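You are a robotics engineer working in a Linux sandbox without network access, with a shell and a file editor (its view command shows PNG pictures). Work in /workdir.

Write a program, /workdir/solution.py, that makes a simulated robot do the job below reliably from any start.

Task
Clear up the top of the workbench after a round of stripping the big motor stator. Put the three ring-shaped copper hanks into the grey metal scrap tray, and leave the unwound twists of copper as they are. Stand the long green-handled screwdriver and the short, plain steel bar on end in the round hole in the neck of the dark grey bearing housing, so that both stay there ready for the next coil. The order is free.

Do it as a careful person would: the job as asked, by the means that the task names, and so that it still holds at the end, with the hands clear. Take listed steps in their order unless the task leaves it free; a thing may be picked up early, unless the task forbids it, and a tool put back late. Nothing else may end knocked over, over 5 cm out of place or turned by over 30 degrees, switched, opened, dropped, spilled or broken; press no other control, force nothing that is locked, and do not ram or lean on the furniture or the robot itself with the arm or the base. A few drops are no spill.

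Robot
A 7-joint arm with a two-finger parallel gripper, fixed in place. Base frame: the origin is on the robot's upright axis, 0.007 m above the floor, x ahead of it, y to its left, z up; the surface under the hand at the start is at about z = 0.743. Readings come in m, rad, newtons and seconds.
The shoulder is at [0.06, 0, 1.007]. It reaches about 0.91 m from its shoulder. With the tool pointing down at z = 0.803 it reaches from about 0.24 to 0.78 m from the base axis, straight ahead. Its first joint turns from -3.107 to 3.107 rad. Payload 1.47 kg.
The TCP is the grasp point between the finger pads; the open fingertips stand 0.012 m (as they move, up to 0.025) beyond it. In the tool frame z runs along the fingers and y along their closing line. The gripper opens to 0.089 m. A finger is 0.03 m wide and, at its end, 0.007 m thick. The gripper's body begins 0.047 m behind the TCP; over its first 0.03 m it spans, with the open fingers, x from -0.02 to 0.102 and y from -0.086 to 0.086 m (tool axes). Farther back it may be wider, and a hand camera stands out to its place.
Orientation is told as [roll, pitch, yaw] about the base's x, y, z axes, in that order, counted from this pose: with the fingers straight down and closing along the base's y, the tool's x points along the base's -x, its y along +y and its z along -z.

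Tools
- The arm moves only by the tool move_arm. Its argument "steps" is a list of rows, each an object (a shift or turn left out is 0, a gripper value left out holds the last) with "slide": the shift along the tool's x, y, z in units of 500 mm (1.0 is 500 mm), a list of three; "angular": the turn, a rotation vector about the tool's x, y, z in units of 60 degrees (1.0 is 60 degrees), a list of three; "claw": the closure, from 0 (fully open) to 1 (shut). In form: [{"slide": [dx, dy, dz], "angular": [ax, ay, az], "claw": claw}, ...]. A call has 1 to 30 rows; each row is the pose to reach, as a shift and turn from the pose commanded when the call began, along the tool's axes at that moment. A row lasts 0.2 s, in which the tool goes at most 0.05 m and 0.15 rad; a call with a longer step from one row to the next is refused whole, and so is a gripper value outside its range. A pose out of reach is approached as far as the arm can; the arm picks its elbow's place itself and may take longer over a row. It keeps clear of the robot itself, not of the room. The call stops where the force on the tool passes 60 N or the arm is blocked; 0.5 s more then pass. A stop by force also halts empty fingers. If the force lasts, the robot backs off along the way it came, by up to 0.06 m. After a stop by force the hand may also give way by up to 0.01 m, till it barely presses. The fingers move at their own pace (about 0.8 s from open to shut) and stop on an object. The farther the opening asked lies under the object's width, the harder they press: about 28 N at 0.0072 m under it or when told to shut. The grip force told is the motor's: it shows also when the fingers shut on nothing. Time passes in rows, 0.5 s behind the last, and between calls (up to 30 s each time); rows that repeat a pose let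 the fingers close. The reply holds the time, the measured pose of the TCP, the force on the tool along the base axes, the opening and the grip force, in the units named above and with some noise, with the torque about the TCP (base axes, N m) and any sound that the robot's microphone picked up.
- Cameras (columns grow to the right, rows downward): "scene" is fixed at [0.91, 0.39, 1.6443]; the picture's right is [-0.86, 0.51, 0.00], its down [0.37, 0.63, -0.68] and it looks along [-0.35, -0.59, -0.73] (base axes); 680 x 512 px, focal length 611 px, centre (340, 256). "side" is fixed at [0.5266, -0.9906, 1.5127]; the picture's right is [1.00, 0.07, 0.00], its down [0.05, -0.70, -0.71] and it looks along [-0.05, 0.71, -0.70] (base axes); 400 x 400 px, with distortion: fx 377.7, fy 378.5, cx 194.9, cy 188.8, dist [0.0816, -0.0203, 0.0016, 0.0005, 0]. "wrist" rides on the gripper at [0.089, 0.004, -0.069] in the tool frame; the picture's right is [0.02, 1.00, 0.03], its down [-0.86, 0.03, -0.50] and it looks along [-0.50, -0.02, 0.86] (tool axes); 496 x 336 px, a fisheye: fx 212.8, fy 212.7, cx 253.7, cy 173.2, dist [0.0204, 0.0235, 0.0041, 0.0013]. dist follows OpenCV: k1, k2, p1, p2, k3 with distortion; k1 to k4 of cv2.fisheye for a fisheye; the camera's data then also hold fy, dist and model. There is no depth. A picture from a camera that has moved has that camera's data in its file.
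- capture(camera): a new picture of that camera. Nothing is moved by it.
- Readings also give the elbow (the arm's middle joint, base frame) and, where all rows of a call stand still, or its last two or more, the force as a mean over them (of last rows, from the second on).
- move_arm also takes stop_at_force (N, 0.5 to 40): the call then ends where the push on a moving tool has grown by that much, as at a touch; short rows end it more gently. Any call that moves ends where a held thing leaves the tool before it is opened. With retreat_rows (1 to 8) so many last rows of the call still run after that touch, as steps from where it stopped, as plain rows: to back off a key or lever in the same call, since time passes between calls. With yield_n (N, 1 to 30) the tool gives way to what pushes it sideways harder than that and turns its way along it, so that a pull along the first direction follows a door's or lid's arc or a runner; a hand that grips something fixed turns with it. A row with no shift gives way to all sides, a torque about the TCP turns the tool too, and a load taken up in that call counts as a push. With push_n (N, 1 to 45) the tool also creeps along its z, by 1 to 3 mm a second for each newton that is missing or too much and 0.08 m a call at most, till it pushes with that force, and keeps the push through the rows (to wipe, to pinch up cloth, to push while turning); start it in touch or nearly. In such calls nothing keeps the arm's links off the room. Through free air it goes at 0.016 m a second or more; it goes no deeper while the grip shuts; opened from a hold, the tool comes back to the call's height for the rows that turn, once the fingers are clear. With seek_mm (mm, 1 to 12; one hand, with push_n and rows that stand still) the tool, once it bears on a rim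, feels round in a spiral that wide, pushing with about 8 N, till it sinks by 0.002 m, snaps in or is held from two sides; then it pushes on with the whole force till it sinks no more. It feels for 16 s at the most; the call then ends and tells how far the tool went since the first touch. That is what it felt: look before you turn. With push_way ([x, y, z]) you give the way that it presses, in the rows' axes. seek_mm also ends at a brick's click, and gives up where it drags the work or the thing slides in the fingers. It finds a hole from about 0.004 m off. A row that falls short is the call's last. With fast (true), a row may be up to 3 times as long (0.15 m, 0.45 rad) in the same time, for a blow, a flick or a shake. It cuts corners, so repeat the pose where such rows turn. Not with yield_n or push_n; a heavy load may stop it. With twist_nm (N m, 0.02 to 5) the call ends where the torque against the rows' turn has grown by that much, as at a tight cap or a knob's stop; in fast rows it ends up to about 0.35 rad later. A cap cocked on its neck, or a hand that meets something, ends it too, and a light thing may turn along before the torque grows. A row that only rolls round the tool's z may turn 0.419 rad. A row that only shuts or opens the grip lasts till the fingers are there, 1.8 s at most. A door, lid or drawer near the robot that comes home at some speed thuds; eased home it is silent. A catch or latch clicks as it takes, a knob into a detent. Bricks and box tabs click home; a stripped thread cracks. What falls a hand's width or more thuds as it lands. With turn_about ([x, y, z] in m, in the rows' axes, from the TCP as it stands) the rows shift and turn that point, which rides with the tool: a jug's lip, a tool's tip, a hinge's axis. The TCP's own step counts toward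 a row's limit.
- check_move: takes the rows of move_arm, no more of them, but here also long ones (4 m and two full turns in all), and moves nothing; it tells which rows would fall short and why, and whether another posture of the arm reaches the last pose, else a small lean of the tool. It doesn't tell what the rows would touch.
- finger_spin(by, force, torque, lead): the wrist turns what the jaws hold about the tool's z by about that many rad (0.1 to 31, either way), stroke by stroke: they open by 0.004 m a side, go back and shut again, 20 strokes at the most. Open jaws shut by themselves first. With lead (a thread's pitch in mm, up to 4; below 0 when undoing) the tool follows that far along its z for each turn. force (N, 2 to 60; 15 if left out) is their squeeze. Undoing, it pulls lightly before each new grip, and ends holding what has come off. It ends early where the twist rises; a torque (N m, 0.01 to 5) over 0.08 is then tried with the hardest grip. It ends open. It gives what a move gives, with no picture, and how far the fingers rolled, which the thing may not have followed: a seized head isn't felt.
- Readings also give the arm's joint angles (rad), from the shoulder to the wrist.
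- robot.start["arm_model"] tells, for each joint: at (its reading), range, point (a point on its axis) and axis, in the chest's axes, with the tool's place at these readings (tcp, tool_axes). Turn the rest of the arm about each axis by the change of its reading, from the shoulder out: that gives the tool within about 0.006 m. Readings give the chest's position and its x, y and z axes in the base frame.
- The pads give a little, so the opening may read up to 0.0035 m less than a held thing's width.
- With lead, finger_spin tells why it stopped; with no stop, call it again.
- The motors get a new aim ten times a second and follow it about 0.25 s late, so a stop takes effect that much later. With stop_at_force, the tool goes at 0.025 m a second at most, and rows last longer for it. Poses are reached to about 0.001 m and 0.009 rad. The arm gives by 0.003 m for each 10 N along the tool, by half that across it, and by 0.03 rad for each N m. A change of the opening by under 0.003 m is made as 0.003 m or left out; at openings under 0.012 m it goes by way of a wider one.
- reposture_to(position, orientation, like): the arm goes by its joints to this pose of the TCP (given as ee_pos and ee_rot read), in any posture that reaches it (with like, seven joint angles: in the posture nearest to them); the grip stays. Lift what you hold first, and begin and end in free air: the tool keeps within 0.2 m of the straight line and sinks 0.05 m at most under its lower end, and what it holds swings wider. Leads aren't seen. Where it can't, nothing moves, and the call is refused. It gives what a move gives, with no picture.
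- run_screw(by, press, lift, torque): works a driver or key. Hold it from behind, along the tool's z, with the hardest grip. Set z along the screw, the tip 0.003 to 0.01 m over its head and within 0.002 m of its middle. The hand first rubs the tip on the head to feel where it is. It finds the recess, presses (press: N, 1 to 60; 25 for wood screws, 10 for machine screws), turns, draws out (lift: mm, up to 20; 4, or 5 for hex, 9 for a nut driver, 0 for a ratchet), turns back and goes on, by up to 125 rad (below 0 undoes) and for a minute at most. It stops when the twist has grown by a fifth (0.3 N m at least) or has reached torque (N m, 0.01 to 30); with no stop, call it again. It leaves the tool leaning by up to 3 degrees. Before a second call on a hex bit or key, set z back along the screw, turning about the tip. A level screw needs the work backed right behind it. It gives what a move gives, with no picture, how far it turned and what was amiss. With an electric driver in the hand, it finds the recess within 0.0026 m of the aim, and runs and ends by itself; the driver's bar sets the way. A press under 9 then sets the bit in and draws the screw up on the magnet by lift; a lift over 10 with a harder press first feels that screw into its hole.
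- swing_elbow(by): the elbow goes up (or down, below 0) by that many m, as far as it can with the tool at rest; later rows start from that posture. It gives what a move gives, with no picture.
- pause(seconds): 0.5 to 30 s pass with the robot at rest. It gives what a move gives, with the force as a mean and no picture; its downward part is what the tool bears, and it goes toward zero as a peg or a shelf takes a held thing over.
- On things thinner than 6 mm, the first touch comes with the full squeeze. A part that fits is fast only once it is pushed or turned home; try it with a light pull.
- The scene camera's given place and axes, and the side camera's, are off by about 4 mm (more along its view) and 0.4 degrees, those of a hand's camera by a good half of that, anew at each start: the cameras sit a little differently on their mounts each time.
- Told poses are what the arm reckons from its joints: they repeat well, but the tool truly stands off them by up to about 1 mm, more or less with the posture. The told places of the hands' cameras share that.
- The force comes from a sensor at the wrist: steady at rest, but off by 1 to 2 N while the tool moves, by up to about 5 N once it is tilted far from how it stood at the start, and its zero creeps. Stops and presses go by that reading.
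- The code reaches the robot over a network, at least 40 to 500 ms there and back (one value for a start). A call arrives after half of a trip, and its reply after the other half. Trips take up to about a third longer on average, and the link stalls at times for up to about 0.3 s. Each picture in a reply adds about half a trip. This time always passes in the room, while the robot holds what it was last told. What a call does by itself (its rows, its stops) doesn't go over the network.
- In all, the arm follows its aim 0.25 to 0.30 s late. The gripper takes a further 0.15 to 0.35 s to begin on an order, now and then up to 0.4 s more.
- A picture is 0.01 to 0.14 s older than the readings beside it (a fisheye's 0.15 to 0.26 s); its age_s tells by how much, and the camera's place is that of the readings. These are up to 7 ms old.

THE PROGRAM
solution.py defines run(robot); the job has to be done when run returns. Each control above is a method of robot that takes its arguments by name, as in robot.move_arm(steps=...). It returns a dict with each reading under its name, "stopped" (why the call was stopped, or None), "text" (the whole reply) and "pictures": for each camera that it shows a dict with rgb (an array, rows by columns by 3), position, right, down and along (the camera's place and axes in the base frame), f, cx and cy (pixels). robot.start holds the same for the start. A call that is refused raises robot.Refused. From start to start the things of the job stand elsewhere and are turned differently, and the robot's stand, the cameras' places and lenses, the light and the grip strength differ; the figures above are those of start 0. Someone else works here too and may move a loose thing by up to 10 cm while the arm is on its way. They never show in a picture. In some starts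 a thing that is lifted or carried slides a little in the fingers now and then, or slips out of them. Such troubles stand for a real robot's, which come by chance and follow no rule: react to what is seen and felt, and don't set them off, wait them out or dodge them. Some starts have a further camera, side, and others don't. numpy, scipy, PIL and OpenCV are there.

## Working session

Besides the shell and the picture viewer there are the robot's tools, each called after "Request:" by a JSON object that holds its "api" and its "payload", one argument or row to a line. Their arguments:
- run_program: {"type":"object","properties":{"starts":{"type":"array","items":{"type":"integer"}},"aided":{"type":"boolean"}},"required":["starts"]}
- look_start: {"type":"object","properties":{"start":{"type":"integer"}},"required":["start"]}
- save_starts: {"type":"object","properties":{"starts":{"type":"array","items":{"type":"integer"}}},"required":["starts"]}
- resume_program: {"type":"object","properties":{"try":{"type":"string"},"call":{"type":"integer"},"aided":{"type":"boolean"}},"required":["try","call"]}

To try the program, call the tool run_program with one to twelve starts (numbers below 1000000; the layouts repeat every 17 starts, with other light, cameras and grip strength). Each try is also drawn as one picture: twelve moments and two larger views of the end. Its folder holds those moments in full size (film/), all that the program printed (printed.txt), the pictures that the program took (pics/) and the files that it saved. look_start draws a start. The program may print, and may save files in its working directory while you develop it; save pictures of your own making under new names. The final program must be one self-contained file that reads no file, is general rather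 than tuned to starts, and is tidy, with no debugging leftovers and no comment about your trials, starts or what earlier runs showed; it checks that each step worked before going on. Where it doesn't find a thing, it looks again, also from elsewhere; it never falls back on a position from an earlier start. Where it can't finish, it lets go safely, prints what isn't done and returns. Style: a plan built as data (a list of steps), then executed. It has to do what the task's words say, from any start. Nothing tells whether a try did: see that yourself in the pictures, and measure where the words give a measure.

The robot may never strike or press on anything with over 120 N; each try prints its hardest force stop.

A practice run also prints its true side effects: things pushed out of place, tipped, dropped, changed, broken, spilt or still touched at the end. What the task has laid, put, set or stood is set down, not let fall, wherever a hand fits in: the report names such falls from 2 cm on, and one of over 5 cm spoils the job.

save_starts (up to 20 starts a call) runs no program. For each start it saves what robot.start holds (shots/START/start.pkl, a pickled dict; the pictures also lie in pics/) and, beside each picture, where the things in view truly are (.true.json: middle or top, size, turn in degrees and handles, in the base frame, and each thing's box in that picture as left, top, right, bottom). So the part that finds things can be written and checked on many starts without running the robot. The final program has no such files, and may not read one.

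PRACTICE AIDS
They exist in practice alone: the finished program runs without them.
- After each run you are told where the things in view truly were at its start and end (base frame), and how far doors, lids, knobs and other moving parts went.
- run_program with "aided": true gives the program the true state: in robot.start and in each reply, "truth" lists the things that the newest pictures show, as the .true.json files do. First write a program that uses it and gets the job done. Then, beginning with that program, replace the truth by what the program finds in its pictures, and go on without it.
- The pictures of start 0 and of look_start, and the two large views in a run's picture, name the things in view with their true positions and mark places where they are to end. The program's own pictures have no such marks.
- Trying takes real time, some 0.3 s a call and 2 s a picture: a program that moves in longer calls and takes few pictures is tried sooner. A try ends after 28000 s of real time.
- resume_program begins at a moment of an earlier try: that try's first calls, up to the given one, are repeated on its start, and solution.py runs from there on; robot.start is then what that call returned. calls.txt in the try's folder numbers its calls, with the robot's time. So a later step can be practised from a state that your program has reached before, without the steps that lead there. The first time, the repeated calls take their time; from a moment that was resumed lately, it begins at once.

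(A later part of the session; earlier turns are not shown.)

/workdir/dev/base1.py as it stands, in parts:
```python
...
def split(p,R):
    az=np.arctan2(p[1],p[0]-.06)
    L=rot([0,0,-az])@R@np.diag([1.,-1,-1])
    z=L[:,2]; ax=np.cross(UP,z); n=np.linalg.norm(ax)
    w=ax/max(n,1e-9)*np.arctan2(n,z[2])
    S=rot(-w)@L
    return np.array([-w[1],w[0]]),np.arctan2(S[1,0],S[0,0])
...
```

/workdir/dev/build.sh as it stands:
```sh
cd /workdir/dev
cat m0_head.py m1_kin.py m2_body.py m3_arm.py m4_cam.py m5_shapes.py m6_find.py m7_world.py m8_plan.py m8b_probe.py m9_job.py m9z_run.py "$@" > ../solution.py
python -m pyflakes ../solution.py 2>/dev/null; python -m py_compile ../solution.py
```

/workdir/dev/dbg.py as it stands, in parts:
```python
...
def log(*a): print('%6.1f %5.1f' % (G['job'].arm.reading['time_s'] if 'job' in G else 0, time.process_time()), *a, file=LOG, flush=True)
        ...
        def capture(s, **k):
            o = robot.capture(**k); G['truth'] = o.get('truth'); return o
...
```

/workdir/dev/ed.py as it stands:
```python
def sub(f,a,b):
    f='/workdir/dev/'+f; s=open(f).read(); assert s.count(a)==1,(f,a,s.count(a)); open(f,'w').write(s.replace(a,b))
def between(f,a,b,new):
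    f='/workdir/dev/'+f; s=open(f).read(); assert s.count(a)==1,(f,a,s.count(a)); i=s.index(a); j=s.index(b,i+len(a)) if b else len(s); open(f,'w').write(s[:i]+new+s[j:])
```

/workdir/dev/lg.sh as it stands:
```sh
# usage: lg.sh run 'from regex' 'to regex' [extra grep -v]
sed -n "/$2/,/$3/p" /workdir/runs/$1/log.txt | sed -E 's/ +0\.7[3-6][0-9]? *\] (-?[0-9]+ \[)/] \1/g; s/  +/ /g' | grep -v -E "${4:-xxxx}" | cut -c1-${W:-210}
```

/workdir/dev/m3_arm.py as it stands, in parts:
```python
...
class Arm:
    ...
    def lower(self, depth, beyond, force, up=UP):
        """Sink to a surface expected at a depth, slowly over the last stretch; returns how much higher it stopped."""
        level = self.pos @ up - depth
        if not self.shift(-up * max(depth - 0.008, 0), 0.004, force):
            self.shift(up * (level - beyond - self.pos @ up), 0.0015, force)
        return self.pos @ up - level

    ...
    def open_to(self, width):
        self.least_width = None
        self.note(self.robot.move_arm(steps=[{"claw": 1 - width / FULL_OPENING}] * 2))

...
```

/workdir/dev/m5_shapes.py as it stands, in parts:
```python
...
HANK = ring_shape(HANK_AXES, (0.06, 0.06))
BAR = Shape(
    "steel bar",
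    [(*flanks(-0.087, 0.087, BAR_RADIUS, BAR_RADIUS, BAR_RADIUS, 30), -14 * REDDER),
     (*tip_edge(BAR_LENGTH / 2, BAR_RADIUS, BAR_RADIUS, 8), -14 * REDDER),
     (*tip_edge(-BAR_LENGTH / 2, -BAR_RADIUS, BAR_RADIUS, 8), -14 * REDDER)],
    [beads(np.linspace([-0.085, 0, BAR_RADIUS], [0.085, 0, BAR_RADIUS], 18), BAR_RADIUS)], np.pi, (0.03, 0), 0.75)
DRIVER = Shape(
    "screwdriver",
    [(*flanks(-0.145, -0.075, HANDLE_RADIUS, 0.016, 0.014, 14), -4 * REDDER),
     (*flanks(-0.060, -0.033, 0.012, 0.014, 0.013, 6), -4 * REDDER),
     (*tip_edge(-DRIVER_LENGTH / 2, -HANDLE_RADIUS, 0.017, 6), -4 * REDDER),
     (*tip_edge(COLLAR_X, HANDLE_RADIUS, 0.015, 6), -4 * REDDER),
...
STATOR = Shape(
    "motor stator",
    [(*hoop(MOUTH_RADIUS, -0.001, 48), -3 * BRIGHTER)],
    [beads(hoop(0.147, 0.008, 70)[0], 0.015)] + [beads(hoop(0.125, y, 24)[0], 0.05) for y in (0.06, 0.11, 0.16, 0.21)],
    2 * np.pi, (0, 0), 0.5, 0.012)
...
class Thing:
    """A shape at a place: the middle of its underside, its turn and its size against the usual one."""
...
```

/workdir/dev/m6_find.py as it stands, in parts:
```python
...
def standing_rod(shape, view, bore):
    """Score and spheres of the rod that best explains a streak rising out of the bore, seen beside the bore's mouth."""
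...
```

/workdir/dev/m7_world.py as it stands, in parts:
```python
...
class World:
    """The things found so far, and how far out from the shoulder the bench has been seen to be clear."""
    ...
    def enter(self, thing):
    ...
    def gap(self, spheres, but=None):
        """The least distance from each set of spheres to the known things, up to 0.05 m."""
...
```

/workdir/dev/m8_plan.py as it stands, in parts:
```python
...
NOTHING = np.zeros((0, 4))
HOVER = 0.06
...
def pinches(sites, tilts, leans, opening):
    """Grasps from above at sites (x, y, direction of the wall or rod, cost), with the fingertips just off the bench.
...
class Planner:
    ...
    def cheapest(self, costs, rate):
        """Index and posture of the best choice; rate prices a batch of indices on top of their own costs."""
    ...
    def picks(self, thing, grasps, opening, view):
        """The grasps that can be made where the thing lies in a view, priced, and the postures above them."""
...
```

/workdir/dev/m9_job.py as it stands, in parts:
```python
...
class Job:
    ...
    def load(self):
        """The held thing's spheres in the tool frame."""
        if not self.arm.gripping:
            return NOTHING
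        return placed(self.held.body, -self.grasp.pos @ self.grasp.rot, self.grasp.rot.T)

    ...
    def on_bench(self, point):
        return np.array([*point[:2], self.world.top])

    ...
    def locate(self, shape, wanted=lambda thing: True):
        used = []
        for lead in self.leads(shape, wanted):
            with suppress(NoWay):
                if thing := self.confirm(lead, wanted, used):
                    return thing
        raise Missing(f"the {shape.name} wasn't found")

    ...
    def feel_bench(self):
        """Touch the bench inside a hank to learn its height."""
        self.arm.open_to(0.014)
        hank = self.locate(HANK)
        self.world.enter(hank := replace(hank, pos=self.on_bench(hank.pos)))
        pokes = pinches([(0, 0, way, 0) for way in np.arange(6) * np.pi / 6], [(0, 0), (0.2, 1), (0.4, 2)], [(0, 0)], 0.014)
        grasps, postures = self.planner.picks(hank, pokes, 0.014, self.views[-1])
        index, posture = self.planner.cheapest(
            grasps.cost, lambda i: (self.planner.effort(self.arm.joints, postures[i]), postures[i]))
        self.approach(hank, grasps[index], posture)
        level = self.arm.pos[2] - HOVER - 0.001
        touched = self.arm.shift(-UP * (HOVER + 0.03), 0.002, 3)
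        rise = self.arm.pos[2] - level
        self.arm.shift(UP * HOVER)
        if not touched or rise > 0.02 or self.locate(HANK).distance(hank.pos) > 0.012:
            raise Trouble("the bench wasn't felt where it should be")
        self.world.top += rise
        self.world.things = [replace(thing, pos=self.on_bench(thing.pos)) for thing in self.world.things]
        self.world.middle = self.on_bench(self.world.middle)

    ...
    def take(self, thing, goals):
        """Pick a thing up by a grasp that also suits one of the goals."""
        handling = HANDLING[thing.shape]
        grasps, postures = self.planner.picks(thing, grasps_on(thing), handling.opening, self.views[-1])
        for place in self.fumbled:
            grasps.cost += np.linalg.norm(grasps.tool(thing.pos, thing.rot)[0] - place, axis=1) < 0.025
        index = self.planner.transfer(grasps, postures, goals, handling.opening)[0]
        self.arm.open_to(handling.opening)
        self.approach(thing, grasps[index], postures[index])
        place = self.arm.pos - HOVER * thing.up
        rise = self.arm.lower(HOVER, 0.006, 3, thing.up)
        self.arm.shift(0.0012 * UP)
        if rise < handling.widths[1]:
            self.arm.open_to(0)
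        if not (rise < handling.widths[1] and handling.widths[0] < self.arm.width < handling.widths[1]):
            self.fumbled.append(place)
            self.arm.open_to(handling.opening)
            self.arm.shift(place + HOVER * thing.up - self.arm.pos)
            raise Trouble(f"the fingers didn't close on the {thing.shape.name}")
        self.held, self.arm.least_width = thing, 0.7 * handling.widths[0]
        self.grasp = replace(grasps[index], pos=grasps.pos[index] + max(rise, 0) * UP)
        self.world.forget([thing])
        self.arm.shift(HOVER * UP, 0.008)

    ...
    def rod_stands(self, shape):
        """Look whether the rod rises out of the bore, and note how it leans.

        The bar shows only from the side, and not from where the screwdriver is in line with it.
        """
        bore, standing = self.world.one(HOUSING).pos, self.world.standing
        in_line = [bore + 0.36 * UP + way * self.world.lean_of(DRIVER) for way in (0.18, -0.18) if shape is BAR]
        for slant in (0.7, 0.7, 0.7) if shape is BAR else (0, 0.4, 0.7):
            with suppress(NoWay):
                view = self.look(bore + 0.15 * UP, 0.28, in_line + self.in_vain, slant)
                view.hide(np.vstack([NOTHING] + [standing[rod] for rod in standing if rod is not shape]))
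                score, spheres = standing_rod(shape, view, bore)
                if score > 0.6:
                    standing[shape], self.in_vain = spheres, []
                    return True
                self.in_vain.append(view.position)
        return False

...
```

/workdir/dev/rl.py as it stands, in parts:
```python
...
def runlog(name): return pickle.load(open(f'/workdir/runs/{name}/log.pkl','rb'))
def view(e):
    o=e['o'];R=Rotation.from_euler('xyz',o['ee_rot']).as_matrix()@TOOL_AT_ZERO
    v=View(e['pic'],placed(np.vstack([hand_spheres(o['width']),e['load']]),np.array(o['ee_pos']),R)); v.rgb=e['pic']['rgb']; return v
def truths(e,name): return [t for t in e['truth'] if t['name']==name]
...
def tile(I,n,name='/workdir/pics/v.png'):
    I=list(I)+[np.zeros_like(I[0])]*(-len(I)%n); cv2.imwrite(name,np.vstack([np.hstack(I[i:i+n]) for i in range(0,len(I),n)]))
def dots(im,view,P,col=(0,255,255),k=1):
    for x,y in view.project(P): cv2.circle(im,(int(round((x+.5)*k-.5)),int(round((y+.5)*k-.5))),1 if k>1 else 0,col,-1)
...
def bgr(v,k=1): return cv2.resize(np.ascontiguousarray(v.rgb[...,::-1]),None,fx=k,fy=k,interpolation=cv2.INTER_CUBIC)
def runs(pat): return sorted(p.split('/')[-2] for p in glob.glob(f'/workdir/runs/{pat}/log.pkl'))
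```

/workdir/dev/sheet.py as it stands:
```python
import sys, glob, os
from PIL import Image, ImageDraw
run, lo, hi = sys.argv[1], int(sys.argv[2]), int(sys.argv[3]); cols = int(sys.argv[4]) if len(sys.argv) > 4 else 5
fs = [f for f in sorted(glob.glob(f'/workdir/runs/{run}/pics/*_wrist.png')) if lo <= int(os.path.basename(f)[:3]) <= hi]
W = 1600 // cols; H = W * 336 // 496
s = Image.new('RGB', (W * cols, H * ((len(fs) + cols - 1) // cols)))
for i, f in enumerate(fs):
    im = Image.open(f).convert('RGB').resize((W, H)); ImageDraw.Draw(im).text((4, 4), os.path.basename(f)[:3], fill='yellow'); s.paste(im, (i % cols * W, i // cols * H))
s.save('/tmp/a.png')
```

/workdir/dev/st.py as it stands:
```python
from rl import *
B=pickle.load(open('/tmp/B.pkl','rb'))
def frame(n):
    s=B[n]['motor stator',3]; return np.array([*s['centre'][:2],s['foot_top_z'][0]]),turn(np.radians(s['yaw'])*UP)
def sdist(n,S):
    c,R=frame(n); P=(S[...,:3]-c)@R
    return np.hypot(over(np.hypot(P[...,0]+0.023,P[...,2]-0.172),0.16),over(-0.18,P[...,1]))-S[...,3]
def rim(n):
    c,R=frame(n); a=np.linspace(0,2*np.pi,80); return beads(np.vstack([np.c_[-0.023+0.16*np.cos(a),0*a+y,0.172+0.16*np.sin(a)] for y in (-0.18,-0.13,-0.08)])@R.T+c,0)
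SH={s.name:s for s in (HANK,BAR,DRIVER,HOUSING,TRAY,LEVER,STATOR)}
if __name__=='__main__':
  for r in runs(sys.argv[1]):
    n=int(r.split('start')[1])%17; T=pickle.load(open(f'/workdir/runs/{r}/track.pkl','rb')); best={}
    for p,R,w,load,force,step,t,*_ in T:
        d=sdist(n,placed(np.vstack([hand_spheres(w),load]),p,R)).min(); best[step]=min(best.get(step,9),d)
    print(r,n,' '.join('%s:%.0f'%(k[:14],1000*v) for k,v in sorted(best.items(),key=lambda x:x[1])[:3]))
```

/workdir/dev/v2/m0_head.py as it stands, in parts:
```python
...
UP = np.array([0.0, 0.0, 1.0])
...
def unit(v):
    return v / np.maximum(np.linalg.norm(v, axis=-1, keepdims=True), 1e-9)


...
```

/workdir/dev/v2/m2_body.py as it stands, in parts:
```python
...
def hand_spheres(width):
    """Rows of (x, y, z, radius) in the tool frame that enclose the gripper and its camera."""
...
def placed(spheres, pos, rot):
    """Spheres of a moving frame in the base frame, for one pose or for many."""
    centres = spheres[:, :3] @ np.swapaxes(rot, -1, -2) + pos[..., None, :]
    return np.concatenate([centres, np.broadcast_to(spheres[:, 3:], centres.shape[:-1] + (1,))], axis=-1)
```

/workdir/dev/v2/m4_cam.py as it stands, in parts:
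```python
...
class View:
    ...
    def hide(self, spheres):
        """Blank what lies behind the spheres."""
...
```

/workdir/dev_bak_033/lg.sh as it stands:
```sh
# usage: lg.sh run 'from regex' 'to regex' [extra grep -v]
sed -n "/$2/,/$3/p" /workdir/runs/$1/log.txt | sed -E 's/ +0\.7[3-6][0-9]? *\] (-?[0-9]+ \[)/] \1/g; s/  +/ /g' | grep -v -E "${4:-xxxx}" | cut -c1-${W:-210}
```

View /tmp/a.png

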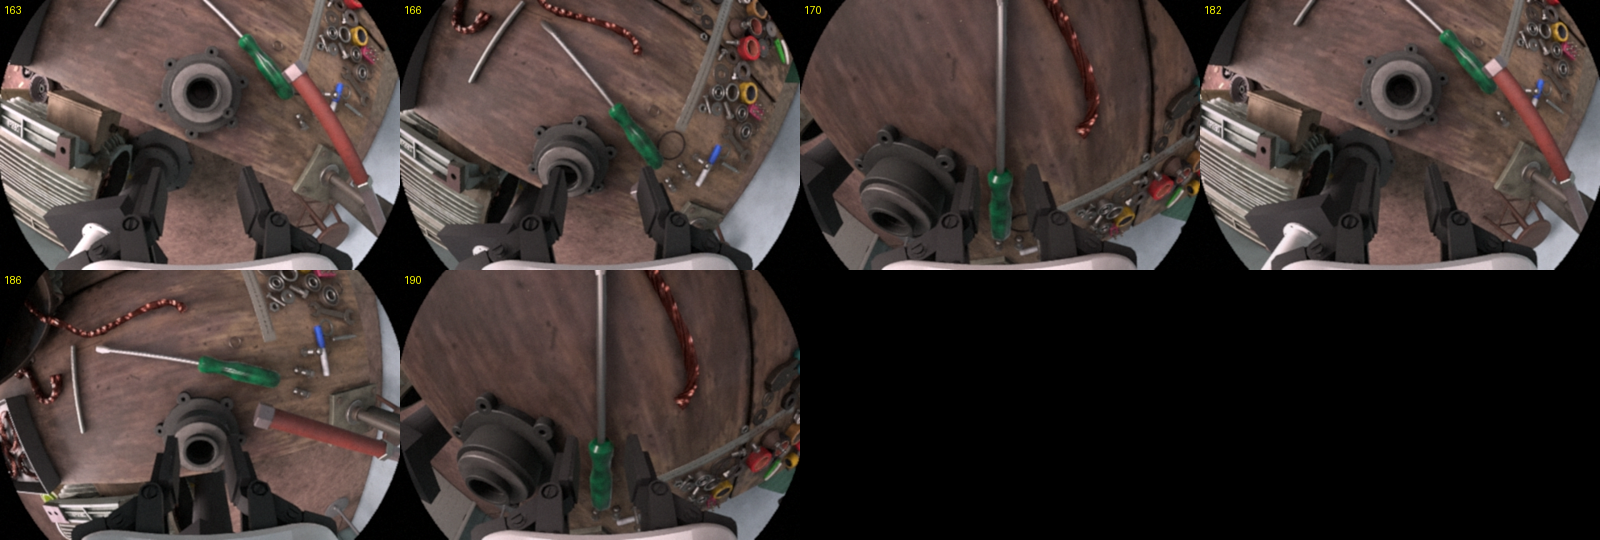

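```bash
cd /workdir/dev; grep -E " (1[7-9]|2[0-9]|37[0-9]|38[0-5])\.[0-9] s" ../runs/065_start1035/calls.txt | tr '\n' ';'; cat > ../solution.py <<'EOF'
def run(robot):
    print(' | '.join(l for l in robot.start['text'].split('\n') if not l.startswith(('chest','joint','elbow')))[:600])
    for _ in range(1):
        print([(t['name'],t['centre'],t['yaw'],t['tilt']) for t in robot.capture(camera='wrist').get('truth', []) if 'steel bar' in t['name']])
EOF
```

```text
10 17.5 s pause;11 17.5 s capture;12 24.2 s move_arm;13 25.8 s move_arm;14 27.4 s move_arm;176 370.8 s move_arm;177 377.1 s move_arm;178 378.4 s move_arm;179 381.1 s move_arm;180 382.6 s move_arm;181 384.2 s move_arm;182 385.6 s move_arm;
```

Request:
{"api": "resume_program", "payload": {
  "try": "065_start1035",
  "call": 179,
  "aided": true
}}

```text
start 1035: the program ran to its end; ended at 381 s after 1 calls; force stops 0; side effects: winding bar on the floor; picture: runs/066_start1035/film.png
truly, at the start (base frame, m): tied copper hank middle [0.67, 0.275, 0.752], turned 13.0 degrees; copper scrap tray top [0.71, 0.529, 0.744], turned -94.0 degrees; tied copper hank middle [0.643, 0.125, 0.752], turned -82.0 degrees; tied copper hank middle [0.768, 0.087, 0.752], turned -97.0 degrees; flat screwdriver middle [0.789, -0.055, 0.753], turned 59.0 degrees; steel bar middle [0.81, 0.166, 0.747], turned -16.0 degrees; bearing housing middle [0.655, -0.044, 0.778], turned -77.0 degrees; press lever middle [0.63, -0.287, 0.921], turned to -0.0 degrees (shut 0.0, open 100.0)
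truly, at the end (base frame, m): tied copper hank middle [0.742, 0.414, 0.755], turned -144.0 degrees; copper scrap tray top [0.71, 0.529, 0.744], turned -94.0 degrees; tied copper hank middle [0.645, 0.424, 0.755], turned 52.0 degrees; tied copper hank middle [0.663, 0.534, 0.755], turned -152.0 degrees; flat screwdriver middle [0.64, -0.09, 0.893], turned 75.0 degrees; steel bar middle [0.67, -0.106, 0.889], turned 111.0 degrees; bearing housing middle [0.655, -0.044, 0.778], turned -77.0 degrees; press lever middle [0.63, -0.287, 0.921], turned to -0.0 degrees (shut 0.0, open 100.0); bolt and nut middle [0.686, -0.249, 0.761], turned 57.0 degrees; rubber sealing ring middle [0.757, -0.211, 0.744], turned -94.0 degrees; bolt and nut middle [0.722, -0.26, 0.749], turned -116.0 degrees; 21 mm shim ring middle [0.839, -0.174, 0.743], turned -134.0 degrees; bolt and nut middle [0.756, -0.275, 0.75], turned -111.0 degrees; hex nut middle [0.832, -0.253, 0.746], turned -80.0 degrees; hex bolt middle [0.859, -0.243, 0.746], turned 51.0 degrees; marker pen middle [0.751, -0.315, 0.749], turned -178.0 degrees
truly, parts that move: press lever turns from 0 (shut) to 100 (open) degrees: -0 at the start, -0 to -0 on the way, -0 at the end; press ram slides from 0 (shut) to 38 (open) mm: -0 at the start, -0 to -0 on the way, -0 at the end
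time_s: 381.1 | ee_pos: [0.6436, -0.0194, 0.9445] | ee_rot: [-0.005, -1.454, -1.569] | ft_force: [-2.0, -0.7, -0.2] | torque: [0.01, -0.14, 0.33] | width: 0.0 | gripper_force: 23.1 | stopped in row 12: the held thing left the tool; the commanded pose is now the measured one
[('steel bar', [0.665, -0.095, 0.891], 110.0, 82)]
```

Request:
{"api": "resume_program", "payload": {
  "try": "065_start1035",
  "call": 13,
  "aided": true
}}

```text
start 1035: the program ran to its end; ended at 26 s after 1 calls; force stops 0; side effects: none; picture: runs/067_start1035/film.png
truly, at the start (base frame, m): tied copper hank middle [0.67, 0.275, 0.752], turned 13.0 degrees; copper scrap tray top [0.71, 0.529, 0.744], turned -94.0 degrees; tied copper hank middle [0.643, 0.125, 0.752], turned -82.0 degrees; tied copper hank middle [0.768, 0.087, 0.752], turned -97.0 degrees; flat screwdriver middle [0.789, -0.055, 0.753], turned 59.0 degrees; steel bar middle [0.81, 0.166, 0.747], turned -16.0 degrees; bearing housing middle [0.655, -0.044, 0.778], turned -77.0 degrees; press lever middle [0.63, -0.287, 0.921], turned to -0.0 degrees (shut 0.0, open 100.0)
truly, at the end (base frame, m): tied copper hank middle [0.67, 0.275, 0.752], turned 13.0 degrees; copper scrap tray top [0.71, 0.529, 0.744], turned -94.0 degrees; tied copper hank middle [0.644, 0.125, 0.752], turned -82.0 degrees; tied copper hank middle [0.768, 0.087, 0.752], turned -97.0 degrees; flat screwdriver middle [0.789, -0.055, 0.753], turned 59.0 degrees; steel bar middle [0.81, 0.166, 0.747], turned -16.0 degrees; bearing housing middle [0.655, -0.044, 0.778], turned -77.0 degrees; pulled copper coil middle [0.86, 0.271, 0.75]; half drawn copper coil middle [0.955, 0.1, 0.777]; rubber sealing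 ring middle [0.757, -0.211, 0.744], turned -94.0 degrees; 21 mm shim ring middle [0.839, -0.174, 0.743], turned -134.0 degrees; bolt and nut middle [0.686, -0.249, 0.761], turned 57.0 degrees; bolt and nut middle [0.722, -0.26, 0.749], turned -116.0 degrees; copper scrap tray middle [0.71, 0.529, 0.771], turned -94.0 degrees; bolt and nut middle [0.756, -0.275, 0.75], turned -111.0 degrees; hex nut middle [0.832, -0.253, 0.746], turned -80.0 degrees
truly, parts that move: press lever turns from 0 (shut) to 100 (open) degrees: -0 at the start, -0 to -0 on the way, -0 at the end
time_s: 25.8 | ee_pos: [0.6478, 0.1236, 0.7735] | ee_rot: [0.003, 0.002, -0.9] | ft_force: [0.1, 0.1, 0.2] | torque: [-0.01, 0.02, -0.01] | width: 0.0143 | gripper_force: 0.1 | stopped in row 5: the force on the tool changed by as much as was asked; the commanded pose now lies on the row's line, as far along as the tool got
[('steel bar', [0.81, 0.166, 0.747], -16.0, 0)]
```

```bash
cd /workdir/dev; cat > q6.py <<'EOF'
from rl import *
import re
n=0; tops=[]
for r in runs('0[2-6]*'):
    txt=open(f'/workdir/runs/{r}/log.txt').read().split('\n'); n+=1; out=[]; step=''; t0=0; rise=''
    try: T=pickle.load(open(f'/workdir/runs/{r}/track.pkl','rb'))
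    except Exception: T=[]
    for k,l in enumerate(txt):
        if '==== STEP' in l: step=l.split('STEP')[1][:12]
        if ' lower ' in l: rise=l.split('->')[-1]
        if 'open_to 0 ' in l: t0=float(l.split()[0]); r0=rise
        m=re.search(r'row (\d+): the held thing left',l)
        if m:
            t=float(l.split()[0]); c=[x for x in T if len(x)>6 and abs(x[6]-t)<0.06]; row=int(m.group(1))
            z='%.1f n%d'%(c[0][1][min(row,len(c[0][1]))-1][2,2],len(c[0][0])) if c else ''
            out.append('%s dt%.1f row%d z%s r%s'%(step.strip()[4:10],t-t0,row,z,r0.strip()))
    if out: print(r,' | '.join(out))
    L=runlog(r); f=[t['foot_top_z'][0] for e in L[:8] for t in e['truth'] or [] if t['name']=='bearing housing']
    if f: tops.append((round(1000*(L[-1]['top']-f[0]),1),r))
print(n); print(sorted(tops)[:4],sorted(tops)[-8:],np.median([t for t,_ in tops]))
EOF
python q6.py
```

```text
020_start5 d the  dt0.0 row5 z r-0.0006 | d the  dt2.2 row5 z r-0.0005
021_start1 hank 2 dt0.0 row6 z r-0.0005
021_start6 hank 1 dt9.9 row11 z r-0.0008
022_start10 hank 1 dt0.0 row6 z r-0.0008
022_start8 hank 3 dt0.0 row8 z r-0.0003 | d the  dt0.0 row7 z r-0.0008
024_start12 hank 3 dt2.3 row7 z r-0.0016
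025_start24  3 han dt0.0 row3 z-1.0 n8 r0.0019 |  3 han dt1.5 row3 z-1.0 n19 r0.0019 |  3 han dt7.1 row11 z-0.9 n12 r0.0019
025_start27  3 han dt2.2 row9 z-0.9 n20 r0.0120 |  3 han dt0.0 row5 z-0.9 n8 r-0.0022
026_start24  3 han dt4.2 row13 z-1.0 n16 r0.0019 |  3 han dt0.0 row8 z-1.0 n8 r0.0009 |  3 han dt0.0 row8 z-0.9 n8 r-0.0017
026_start31  3 han dt198.7 row2 z r-0.0008
027_start19  3 han dt0.0 row7 z-1.0 n8 r-0.0046
027_start28  3 han dt0.0 row8 z-0.8 n8 r-0.0026
029_start25  3 han dt85.0 row2 z r-0.0060
029_start26  3 han dt0.0 row8 z-1.0 n8 r-0.0016 |  3 han dt0.0 row8 z-1.0 n8 r0.0023
029_start30  3 han dt2.3 row6 z-1.0 n16 r-0.0015 |  3 han dt0.0 row6 z-0.9 n8 r0.0033
029_start31  3 han dt36.2 row2 z r-0.0062
030_start24 screwd dt0.0 row5 z-1.0 n8 r0.0053 | steel  dt0.0 row5 z-1.0 n8 r-0.0011
030_start27 steel  dt0.0 row6 z-1.0 n8 r-0.0008
031_start208  3 han dt0.0 row8 z-1.0 n8 r-0.0005 |  3 han dt2.2 row7 z-0.9 n15 r-0.0014
031_start210  3 han dt0.0 row8 z-1.0 n8 r0.0047 |  3 han dt2.3 row6 z-0.9 n14 r-0.0034 |  3 han dt0.0 row8 z-1.0 n8 r-0.0056 |  3 han dt0.0 row8 z-1.0 n8 r-0.0031
031_start212  3 han dt0.0 row6 z-1.0 n8 r-0.0005 |  3 han dt0.0 row8 z-0.9 n8 r-0.0006 |  3 han dt2.5 row21 z-1.0 n35 r-0.0005 |  3 han dt0.0 row6 z-0.9 n8 r0.0213
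032_start210  3 han dt2.4 row12 z-1.0 n23 r-0.0011
032_start219  3 han dt0.0 row5 z-0.9 n8 r0.0001
033_start223 screwd dt0.0 row5 z-1.0 n8 r-0.0018
034_start233  3 han dt43.1 row2 z r-0.0016 |  3 han dt3.2 row17 z-0.9 n20 r-0.0016
037_start221 screwd dt0.0 row6 z-1.0 n8 r-0.0016
038_start239  3 han dt2.3 row20 z-0.9 n21 r-0.0011
038_start243  3 han dt0.0 row8 z-0.9 n8 r-0.0020
038_start245  3 han dt0.0 row8 z-1.0 n8 r-0.0005
038_start248  3 han dt2.5 row17 z-0.9 n18 r-0.0003 |  3 han dt0.0 row5 z-1.0 n8 r-0.0001
039_start250  3 han dt2.3 row8 z-1.0 n21 r-0.0005
039_start253  3 han dt0.0 row8 z-0.9 n8 r-0.0006
039_start254  3 han dt0.0 row8 z-1.0 n8 r-0.0013 | steel  dt0.0 row5 z-1.0 n8 r-0.0013
063_start1026  3 han dt0.0 row5 z-1.0 n8 r-0.0003 |  3 han dt2.2 row11 z-1.0 n25 r-0.0011 | screwd dt0.0 row5 z-1.0 n8 r-0.0015
063_start1032 steel  dt0.0 row8 z-1.0 n8 r-0.0010
065_start1035 steel  dt2.3 row6 z-1.0 n30 r-0.0063 | steel  dt9.8 row12 z-0.1 n23 r-0.0062
065_start1036  3 han dt0.0 row5 z-1.0 n8 r-0.0010 |  3 han dt0.0 row8 z-1.0 n8 r-0.0002 | screwd dt2.3 row5 z-1.0 n26 r-0.0012
065_start1041  3 han dt0.0 row8 z-1.0 n8 r-0.0020 |  3 han dt57.7 row2 z r-0.0013 |  3 han dt0.0 row8 z-1.0 n8 r-0.0014 | steel  dt0.0 row5 z-1.0 n8 r-0.0018
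132
[(np.float64(-21.7), '031_start210'), (np.float64(-2.8), '038_start248'), (np.float64(-1.1), '036_start224'), (np.float64(-1.0), '023_start6')] [(np.float64(1.3), '038_start243'), (np.float64(1.5), '032_start214'), (np.float64(1.5), '037_start238'), (np.float64(1.5), '063_start1030'), (np.float64(1.6), '031_start211'), (np.float64(1.7), '030_start34'), (np.float64(6.6), '065_start1035'), (np.float64(7.2), '034_start231')] 0.4
```

```bash
cd /workdir/dev; sh lg.sh 065_start1041 'STEP 1 of' 'STEP 3 of' 'sightings|PICTURE|confirm' | sed -n 12,40p | cut -c1-150; cat > q7.py <<'EOF'
from rl import *
import re
S=[]; D=[]
for r in runs('0[3-6]*'):
    txt=open(f'/workdir/runs/{r}/log.txt').read().split('\n'); L=None; drv=None
    for l in txt:
        m=re.search(r'PICTURE (\d+)',l)
        if m: last=int(m.group(1))
        m=re.search(r'standing (steel bar|screwdriver) (\S+)',l)
        if m:
            L=L or runlog(r); e=L[last]
            if m.group(1)=='screwdriver':
                if float(m.group(2))>0.6: drv=e
                continue
            b=truths(e,'steel bar'); ok=bool(b) and b[0]['centre'][2]-e['top']>0.07
            D.append((r,last,e,drv,ok)); S.append((ok,float(m.group(2))))
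pickle.dump(D,open('/tmp/bars.pkl','wb'))
print(np.sort([s for o,s in S if o])[:30],sum(o for o,s in S)); print(np.sort([s for o,s in S if not o]))
EOF
python q7.py; python sheet.py 065_start1035 255 290 4
```

```text
 123.8 15.6 next_hank [] -> <hank [0.297 0.487] 120 [1.005 1.029] 0.96>
 126.8 16.4 open_to 0.054 0.0541 [0.4, 0.0, 0.0] 
 128.9 16.4 travel [0.263 0.471 0.828] z [ 0.099 -0.172 -0.98 ] q [ 1.221 0.407 -0.001 1.907 -0.186 0.966 2.386] dq 0.03
 137.3 16.4 lower [0.0600 0.0060 3 [0. 0. 1.]] -> -0.0013
 140.4 16.4 open_to 0 0.0195 [0.5, 0.4, 3.4] 
 142.9 16.4 take [<hank [0.297 0.487] 120 [1.005 1.029] 0.96> .] -> None
 158.1 16.7 travel [0.099 0.779 0.852] z [ 0.157 0.32 -0.935] q [ 1.557 1.051 -0.002 0.878 -0.195 0.89 0.973] dq 0.33
 165.0 16.7 lower [0.0761 0 4] -> 0.0010
 166.9 16.7 open_to 0.054 0.0541 [0.3, -0.2, -0.7] 
 172.3 16.7 travel [0.073 0.722 1.061] z [ 0.18 0.391 -0.903] q [ 1.608 0.591 -0.001 1.105 -0.225 1.055 0.894] dq 0.35
 173.7 17.4 ==== END True
 173.7 17.4 ==== STEP 2 of 3 hanks in the tray
 178.4 17.5 travel [0.381 0.536 0.907] z [ 0.256 -0.072 -0.964] q [ 1.118 0.54 -0.002 1.507 -0.303 1.066 1.656] dq 0.05
 179.8 18.0 next_hank [] -> <hank [0.445 0.516] 130 [0.994 1.042] 0.94>
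 182.9 18.7 open_to 0.054 0.0541 [0.5, -0.1, -0.2] 
 188.6 18.7 travel [0.418 0.489 0.828] z [-0.127 0.153 -0.98 ] q [ 0.877 0.584 0.002 1.66 0.256 0.876 -1.549] dq 0.67
 197.0 18.8 lower [0.0600 0.0060 3 [0. 0. 1.]] -> -0.0010
 198.1 18.8 !! None stopped in row 2: the held thing left the tool; the commanded pose is now the measured one
 200.3 18.8 open_to 0 0.0208 [0.2, -0.3, 0.3] 
 202.8 18.8 take [<hank [0.445 0.516] 130 [0.994 1.042] 0.94> .] -> None
 218.7 19.0 travel [0.193 0.78 0.852] z [-0.091 0.341 -0.936] q [ 1.362 1.172 0.002 0.658 0.189 0.996 -1.002] dq 0.58
 225.0 19.0 lower [0.0778 0 4] -> 0.0064
 226.9 19.0 open_to 0.054 0.0541 [0.2, 0.0, -0.4] 
 232.2 19.1 travel [0.151 0.714 1.06 ] z [-0.128 0.408 -0.904] q [ 1.386 0.585 0.001 1.114 0.232 1.059 -0.762] dq 0.64
 233.5 19.5 ==== END True
 233.5 19.5 ==== STEP 3 of 3 hanks in the tray
[0.2  0.21 0.21 0.23 0.23 0.24 0.24 0.25 0.25 0.25 0.25 0.27 0.28 0.28 0.28 0.29 0.31 0.31 0.31 0.31 0.31 0.31 0.32 0.32 0.32 0.32 0.33 0.33 0.33 0.34] 232
[0.2  0.32 0.34 0.36 0.36 0.37 0.37 0.37 0.38 0.38 0.38 0.39 0.4  0.4  0.41 0.42 0.46 0.48 0.48 0.5  0.54 0.62 0.68 0.68 0.74 0.76 0.77 0.8  0.9 ]
```

View /tmp/a.png

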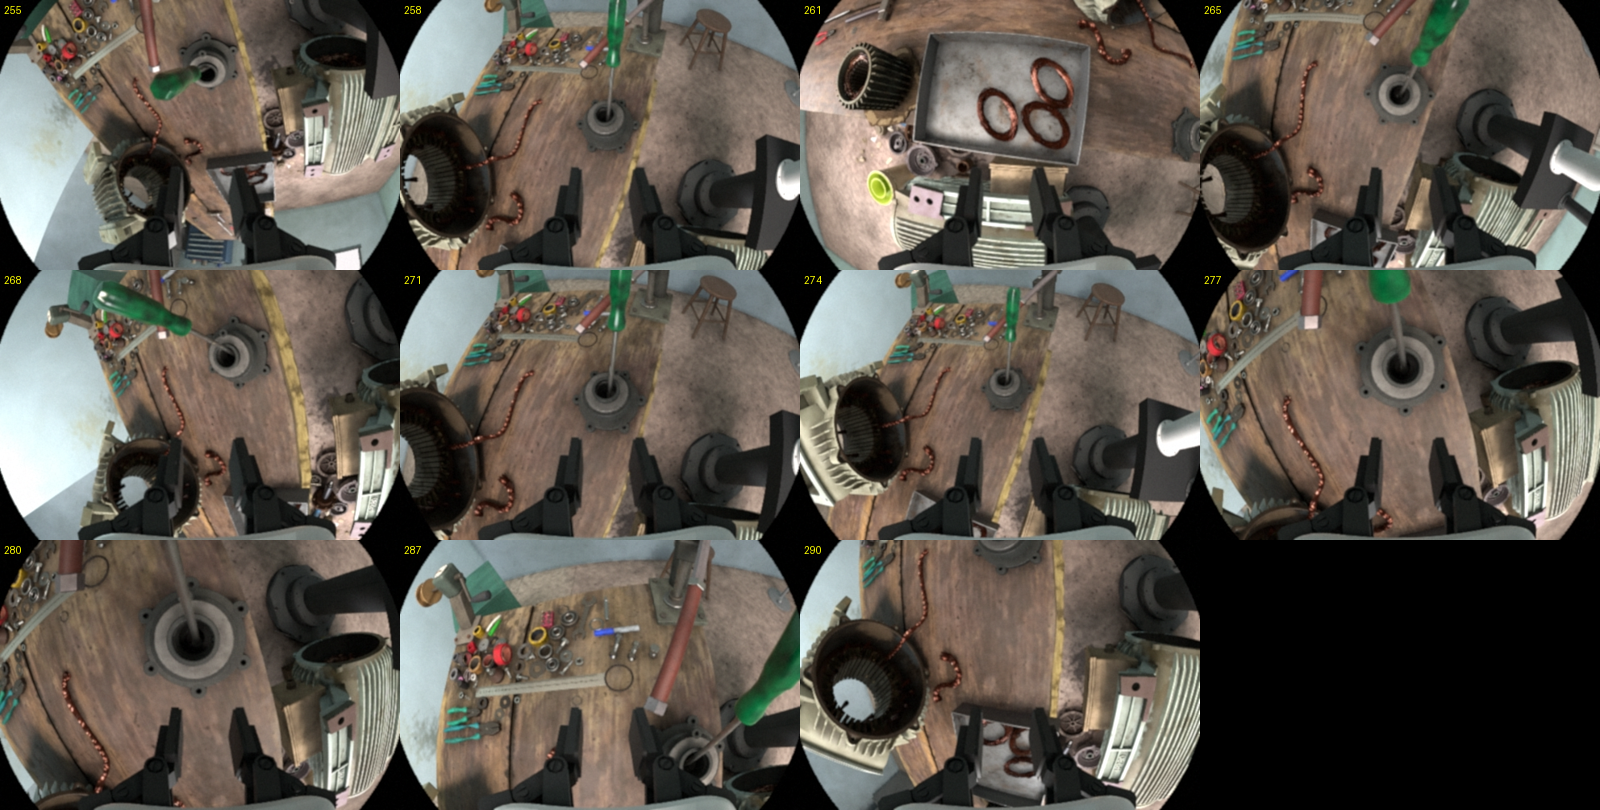

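```bash
cd /workdir/dev; cat > q8.py <<'EOF'
from rl import *
from multiprocessing import Pool
D=[d for d in pickle.load(open('/tmp/bars.pkl','rb')) if d[3] is not None]
def bore(e): return [t[1] for t in e['things'] if t[0]=='bearing housing'][0]
def f(d):
    r,i,e,de,ok=d; b=bore(e); ray=unit(b+0.15*UP-e['pic']['position'])
    if -ray[2]>np.cos(0.5): return None
    drv=standing_rod(DRIVER,view(de),bore(de))[1]; out=[]
    v=view(e); v.hide(drv); s,sp=standing_rod(BAR,v,b); out.append(s)
    v=view(e); s2,d2=standing_rod(DRIVER,v,b); v.hide(drv)
    if s2>0.6: v.hide(d2)
    s,sp=standing_rod(BAR,v,b); out+= [s,s2]
    return r,i,ok,out,sp,e
R=[x for x in Pool(8).map(f,D) if x]
for ok in (True,False):
    for k in (0,1): 
        a=np.sort([x[3][k] for x in R if x[2]==ok]); print(ok,k,len(a),(a[:24] if ok else a).round(2), np.median(a))
I=[]
for x in sorted([x for x in R if not x[2]],key=lambda x:-x[3][1])[:6]:
    v=view(x[5]); im=bgr(v); dots(im,v,x[4][:,:3]); I.append(im); print(x[:4])
tile(I,3,'/tmp/a.png')
EOF
OMP_NUM_THREADS=1 python q8.py
```

```text
True 0 211 [0.39 0.39 0.4  0.4  0.41 0.42 0.44 0.44 0.44 0.44 0.46 0.48 0.49 0.5  0.5  0.54 0.55 0.55 0.58 0.59 0.6  0.62 0.63 0.65] 0.8569322448117922
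True 1 211 [0.36 0.4  0.4  0.41 0.42 0.42 0.42 0.42 0.43 0.44 0.44 0.44 0.46 0.46 0.47 0.48 0.5  0.54 0.58 0.59 0.59 0.6  0.62 0.63] 0.8533941206220101
False 0 20 [0.33 0.37 0.45 0.46 0.47 0.48 0.48 0.5  0.54 0.58 0.62 0.64 0.64 0.65 0.68 0.68 0.69 0.74 0.76 0.9 ] 0.6006680026138873
False 1 20 [0.33 0.37 0.45 0.46 0.47 0.48 0.48 0.48 0.5  0.5  0.54 0.58 0.59 0.64 0.64 0.68 0.68 0.69 0.74 0.76] 0.5197704515430436
('063_start1030', 30, False, [np.float64(0.761384312045353), np.float64(0.761384312045353), np.float64(0.8291539461340317)])
('063_start1030', 33, False, [np.float64(0.7389147321374653), np.float64(0.7389147321374653), np.float64(0.8301693218866193)])
('030_start33', 36, np.False_, [np.float64(0.6877277602791494), np.float64(0.6877277602791494), np.float64(0.9397399491303067)])
('038_start248', 37, False, [np.float64(0.6811956551470338), np.float64(0.6811956551470338), np.float64(0.9972265165395958)])
('038_start248', 34, False, [np.float64(0.675143885185132), np.float64(0.675143885185132), np.float64(0.9971303896721433)])
('032_start214', 29, False, [np.float64(0.6388547686057481), np.float64(0.6388547686057481), np.float64(0.9670789339494457)])
```

View /tmp/a.png

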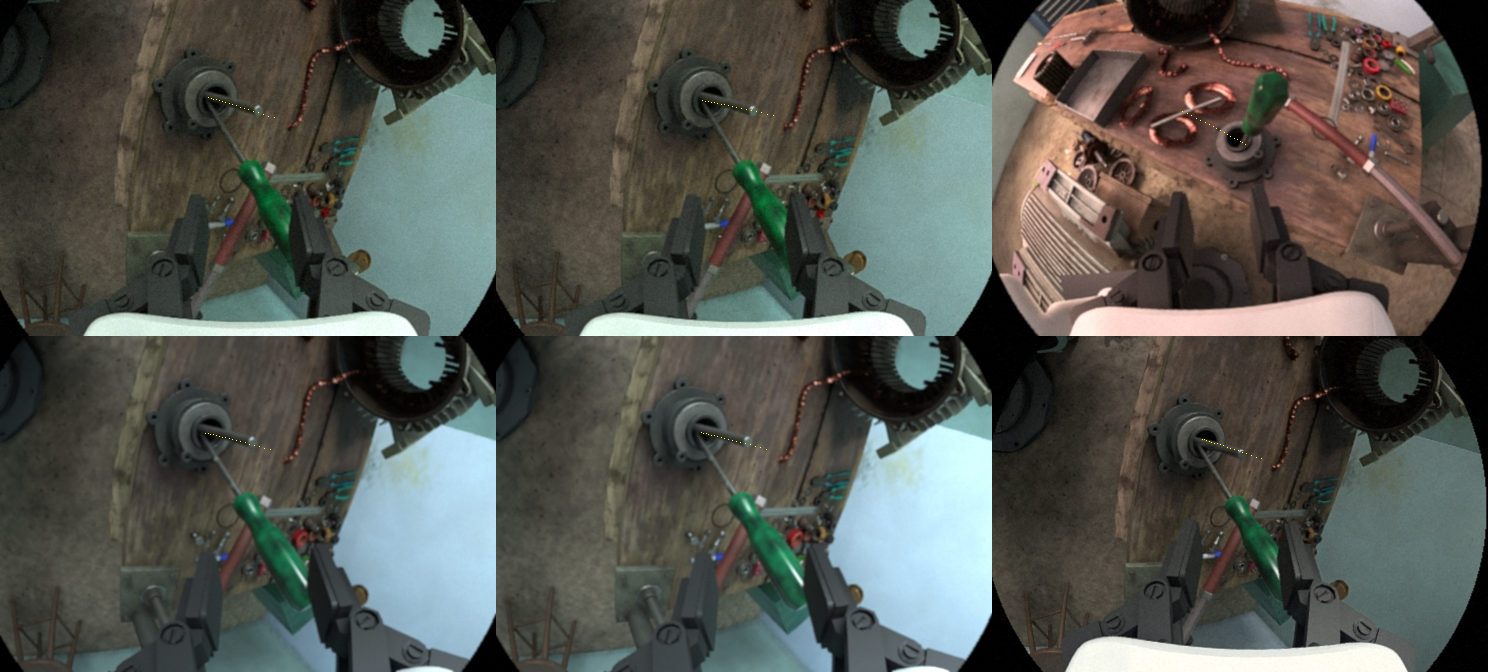

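```bash
cd /workdir/dev; cat > e1.py <<'EOF'
from ed import *
sub('m9_job.py','''        The bar shows only from the side, and not from where the screwdriver is in line with it.
''','''        The bar shows only from the side, and not from where the screwdriver is in line with it.
        A rod that wasn't felt into its seat has to show more clearly.
''')
sub('m9_job.py','''                view.hide(np.vstack([NOTHING] + [standing[rod] for rod in standing if rod is not shape]))
                score, spheres = standing_rod(shape, view, bore)
                if score > 0.6:
''','''                if shape is BAR and DRIVER in standing:
                    score, spheres = standing_rod(DRIVER, view, bore)
                    view.hide(spheres if score > 0.6 else standing[DRIVER])
                score, spheres = standing_rod(shape, view, bore)
                if score > (0.6 if shape in standing else 0.8):
''')
between('m9_job.py','''        self.arm.open_to(0.014)
''','''        index, posture = self.planner.cheapest(
''','''        opening = 0.003
        self.arm.open_to(opening)
        hank = self.locate(HANK)
        self.world.enter(hank := replace(hank, pos=self.on_bench(hank.pos)))
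        sites = [(0, 0, way, np.sin(way)) for way in np.arange(6) * np.pi / 6]
        pokes = pinches(sites, [(0, 0), (0.2, 1), (0.4, 2)], [(0, 0)], opening)
        grasps, postures = self.planner.picks(hank, pokes, opening, self.views[-1])
''')
sub('m9_job.py','self.arm.lower(HOVER, 0.006, 3, thing.up)','self.arm.lower(HOVER, 0.006 if thing.shape is HANK else 0.015, 3, thing.up)')
EOF
python e1.py; sh build.sh dbg.py; sh lg.sh 034_start231 'STEP the bench' 'END' 'sightings' | head; cat > q2.py <<'EOF'
from st import *
for r in ('065_start1038','065_start1033'):
  n=int(r.split('start')[1])%17; L=runlog(r); s=[Thing(STATOR,p,y) for nm,p,y,_ in L[-1]['things'] if nm=='motor stator'][0]; w=World(np.array([.06,0,1])); w.things=[s]
  for p,R,wd,load,force,step,t,*_ in pickle.load(open(f'/workdir/runs/{r}/track.pkl','rb')):
    S=placed(np.vstack([hand_spheres(wd),load]),p,R); d=sdist(n,S).min(1)
    if d.min()<0.03: print(r,t,force,len(p),d.argmin(),d.min(),w.gap(S).min())
EOF
python q2.py
```

```text
 8.1 2.1 ==== STEP the bench felt
 11.5 2.1 open_to 0.014 0.0143 [-0.5, 0.6, -0.1] 
 14.0 2.2 travel [0.717 0.099 0.914] z [-0.117 0.212 -0.97 ] q [ 0.07 0.893 0.001 0.867 0.221 1.488 -2.092] dq 0.21
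 15.3 2.2 PICTURE 1 wrist
 15.3 2.6 confirm [<hank [0.685 0.156] 100 [0.941 0.941] 0.92> . [[0.683 0.158 1.001]]] -> <hank [0.685 0.159] 102 [0.941 0.941] 0.94>
 18.4 2.6 travel [0.685 0.159 0.836] z [ 0. 0. -1.] q [ 0.249 0.729 -0. 1.376 -0. 1.037 -2.053] dq 0.29
 19.7 2.6 PICTURE 2 wrist
 33.5 2.7 travel [0.678 0.091 0.912] z [ 0.03 0.259 -0.965] q [ 0.06 0.533 0.002 1.498 0.294 1.082 -1.582] dq 0.35
 34.8 2.7 PICTURE 3 wrist
 34.8 3.2 confirm [<hank [0.685 0.159] 102 [0.941 0.941] 0.94> . [[0.684 0.156 1.001]]] -> <hank [0.685 0.156] 101 [0.941 0.941] 0.94>
065_start1038 235.2 6.0 33 32 0.019634676542326018 0.01084084600587738
065_start1038 253.0 4 18 1 0.01948262321725169 0.010492058130589569
065_start1038 257.5 4 6 0 0.028520603387395486 0.020300239255341204
065_start1038 261.4 None 8 7 0.010022864429143689 0.0018786269123150026
065_start1038 263.9 None 10 0 0.013688871811081395 0.005415042302410231
065_start1033 234.7 6.0 22 21 0.022111369753505698 0.018758662663712306
065_start1033 253.5 4 18 1 0.021907742595438862 0.01827946034174065
065_start1033 262.3 None 8 7 0.013488269513226112 0.008575708148095933
065_start1033 264.8 None 10 0 0.017552473897001687 0.012758535474128474
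```

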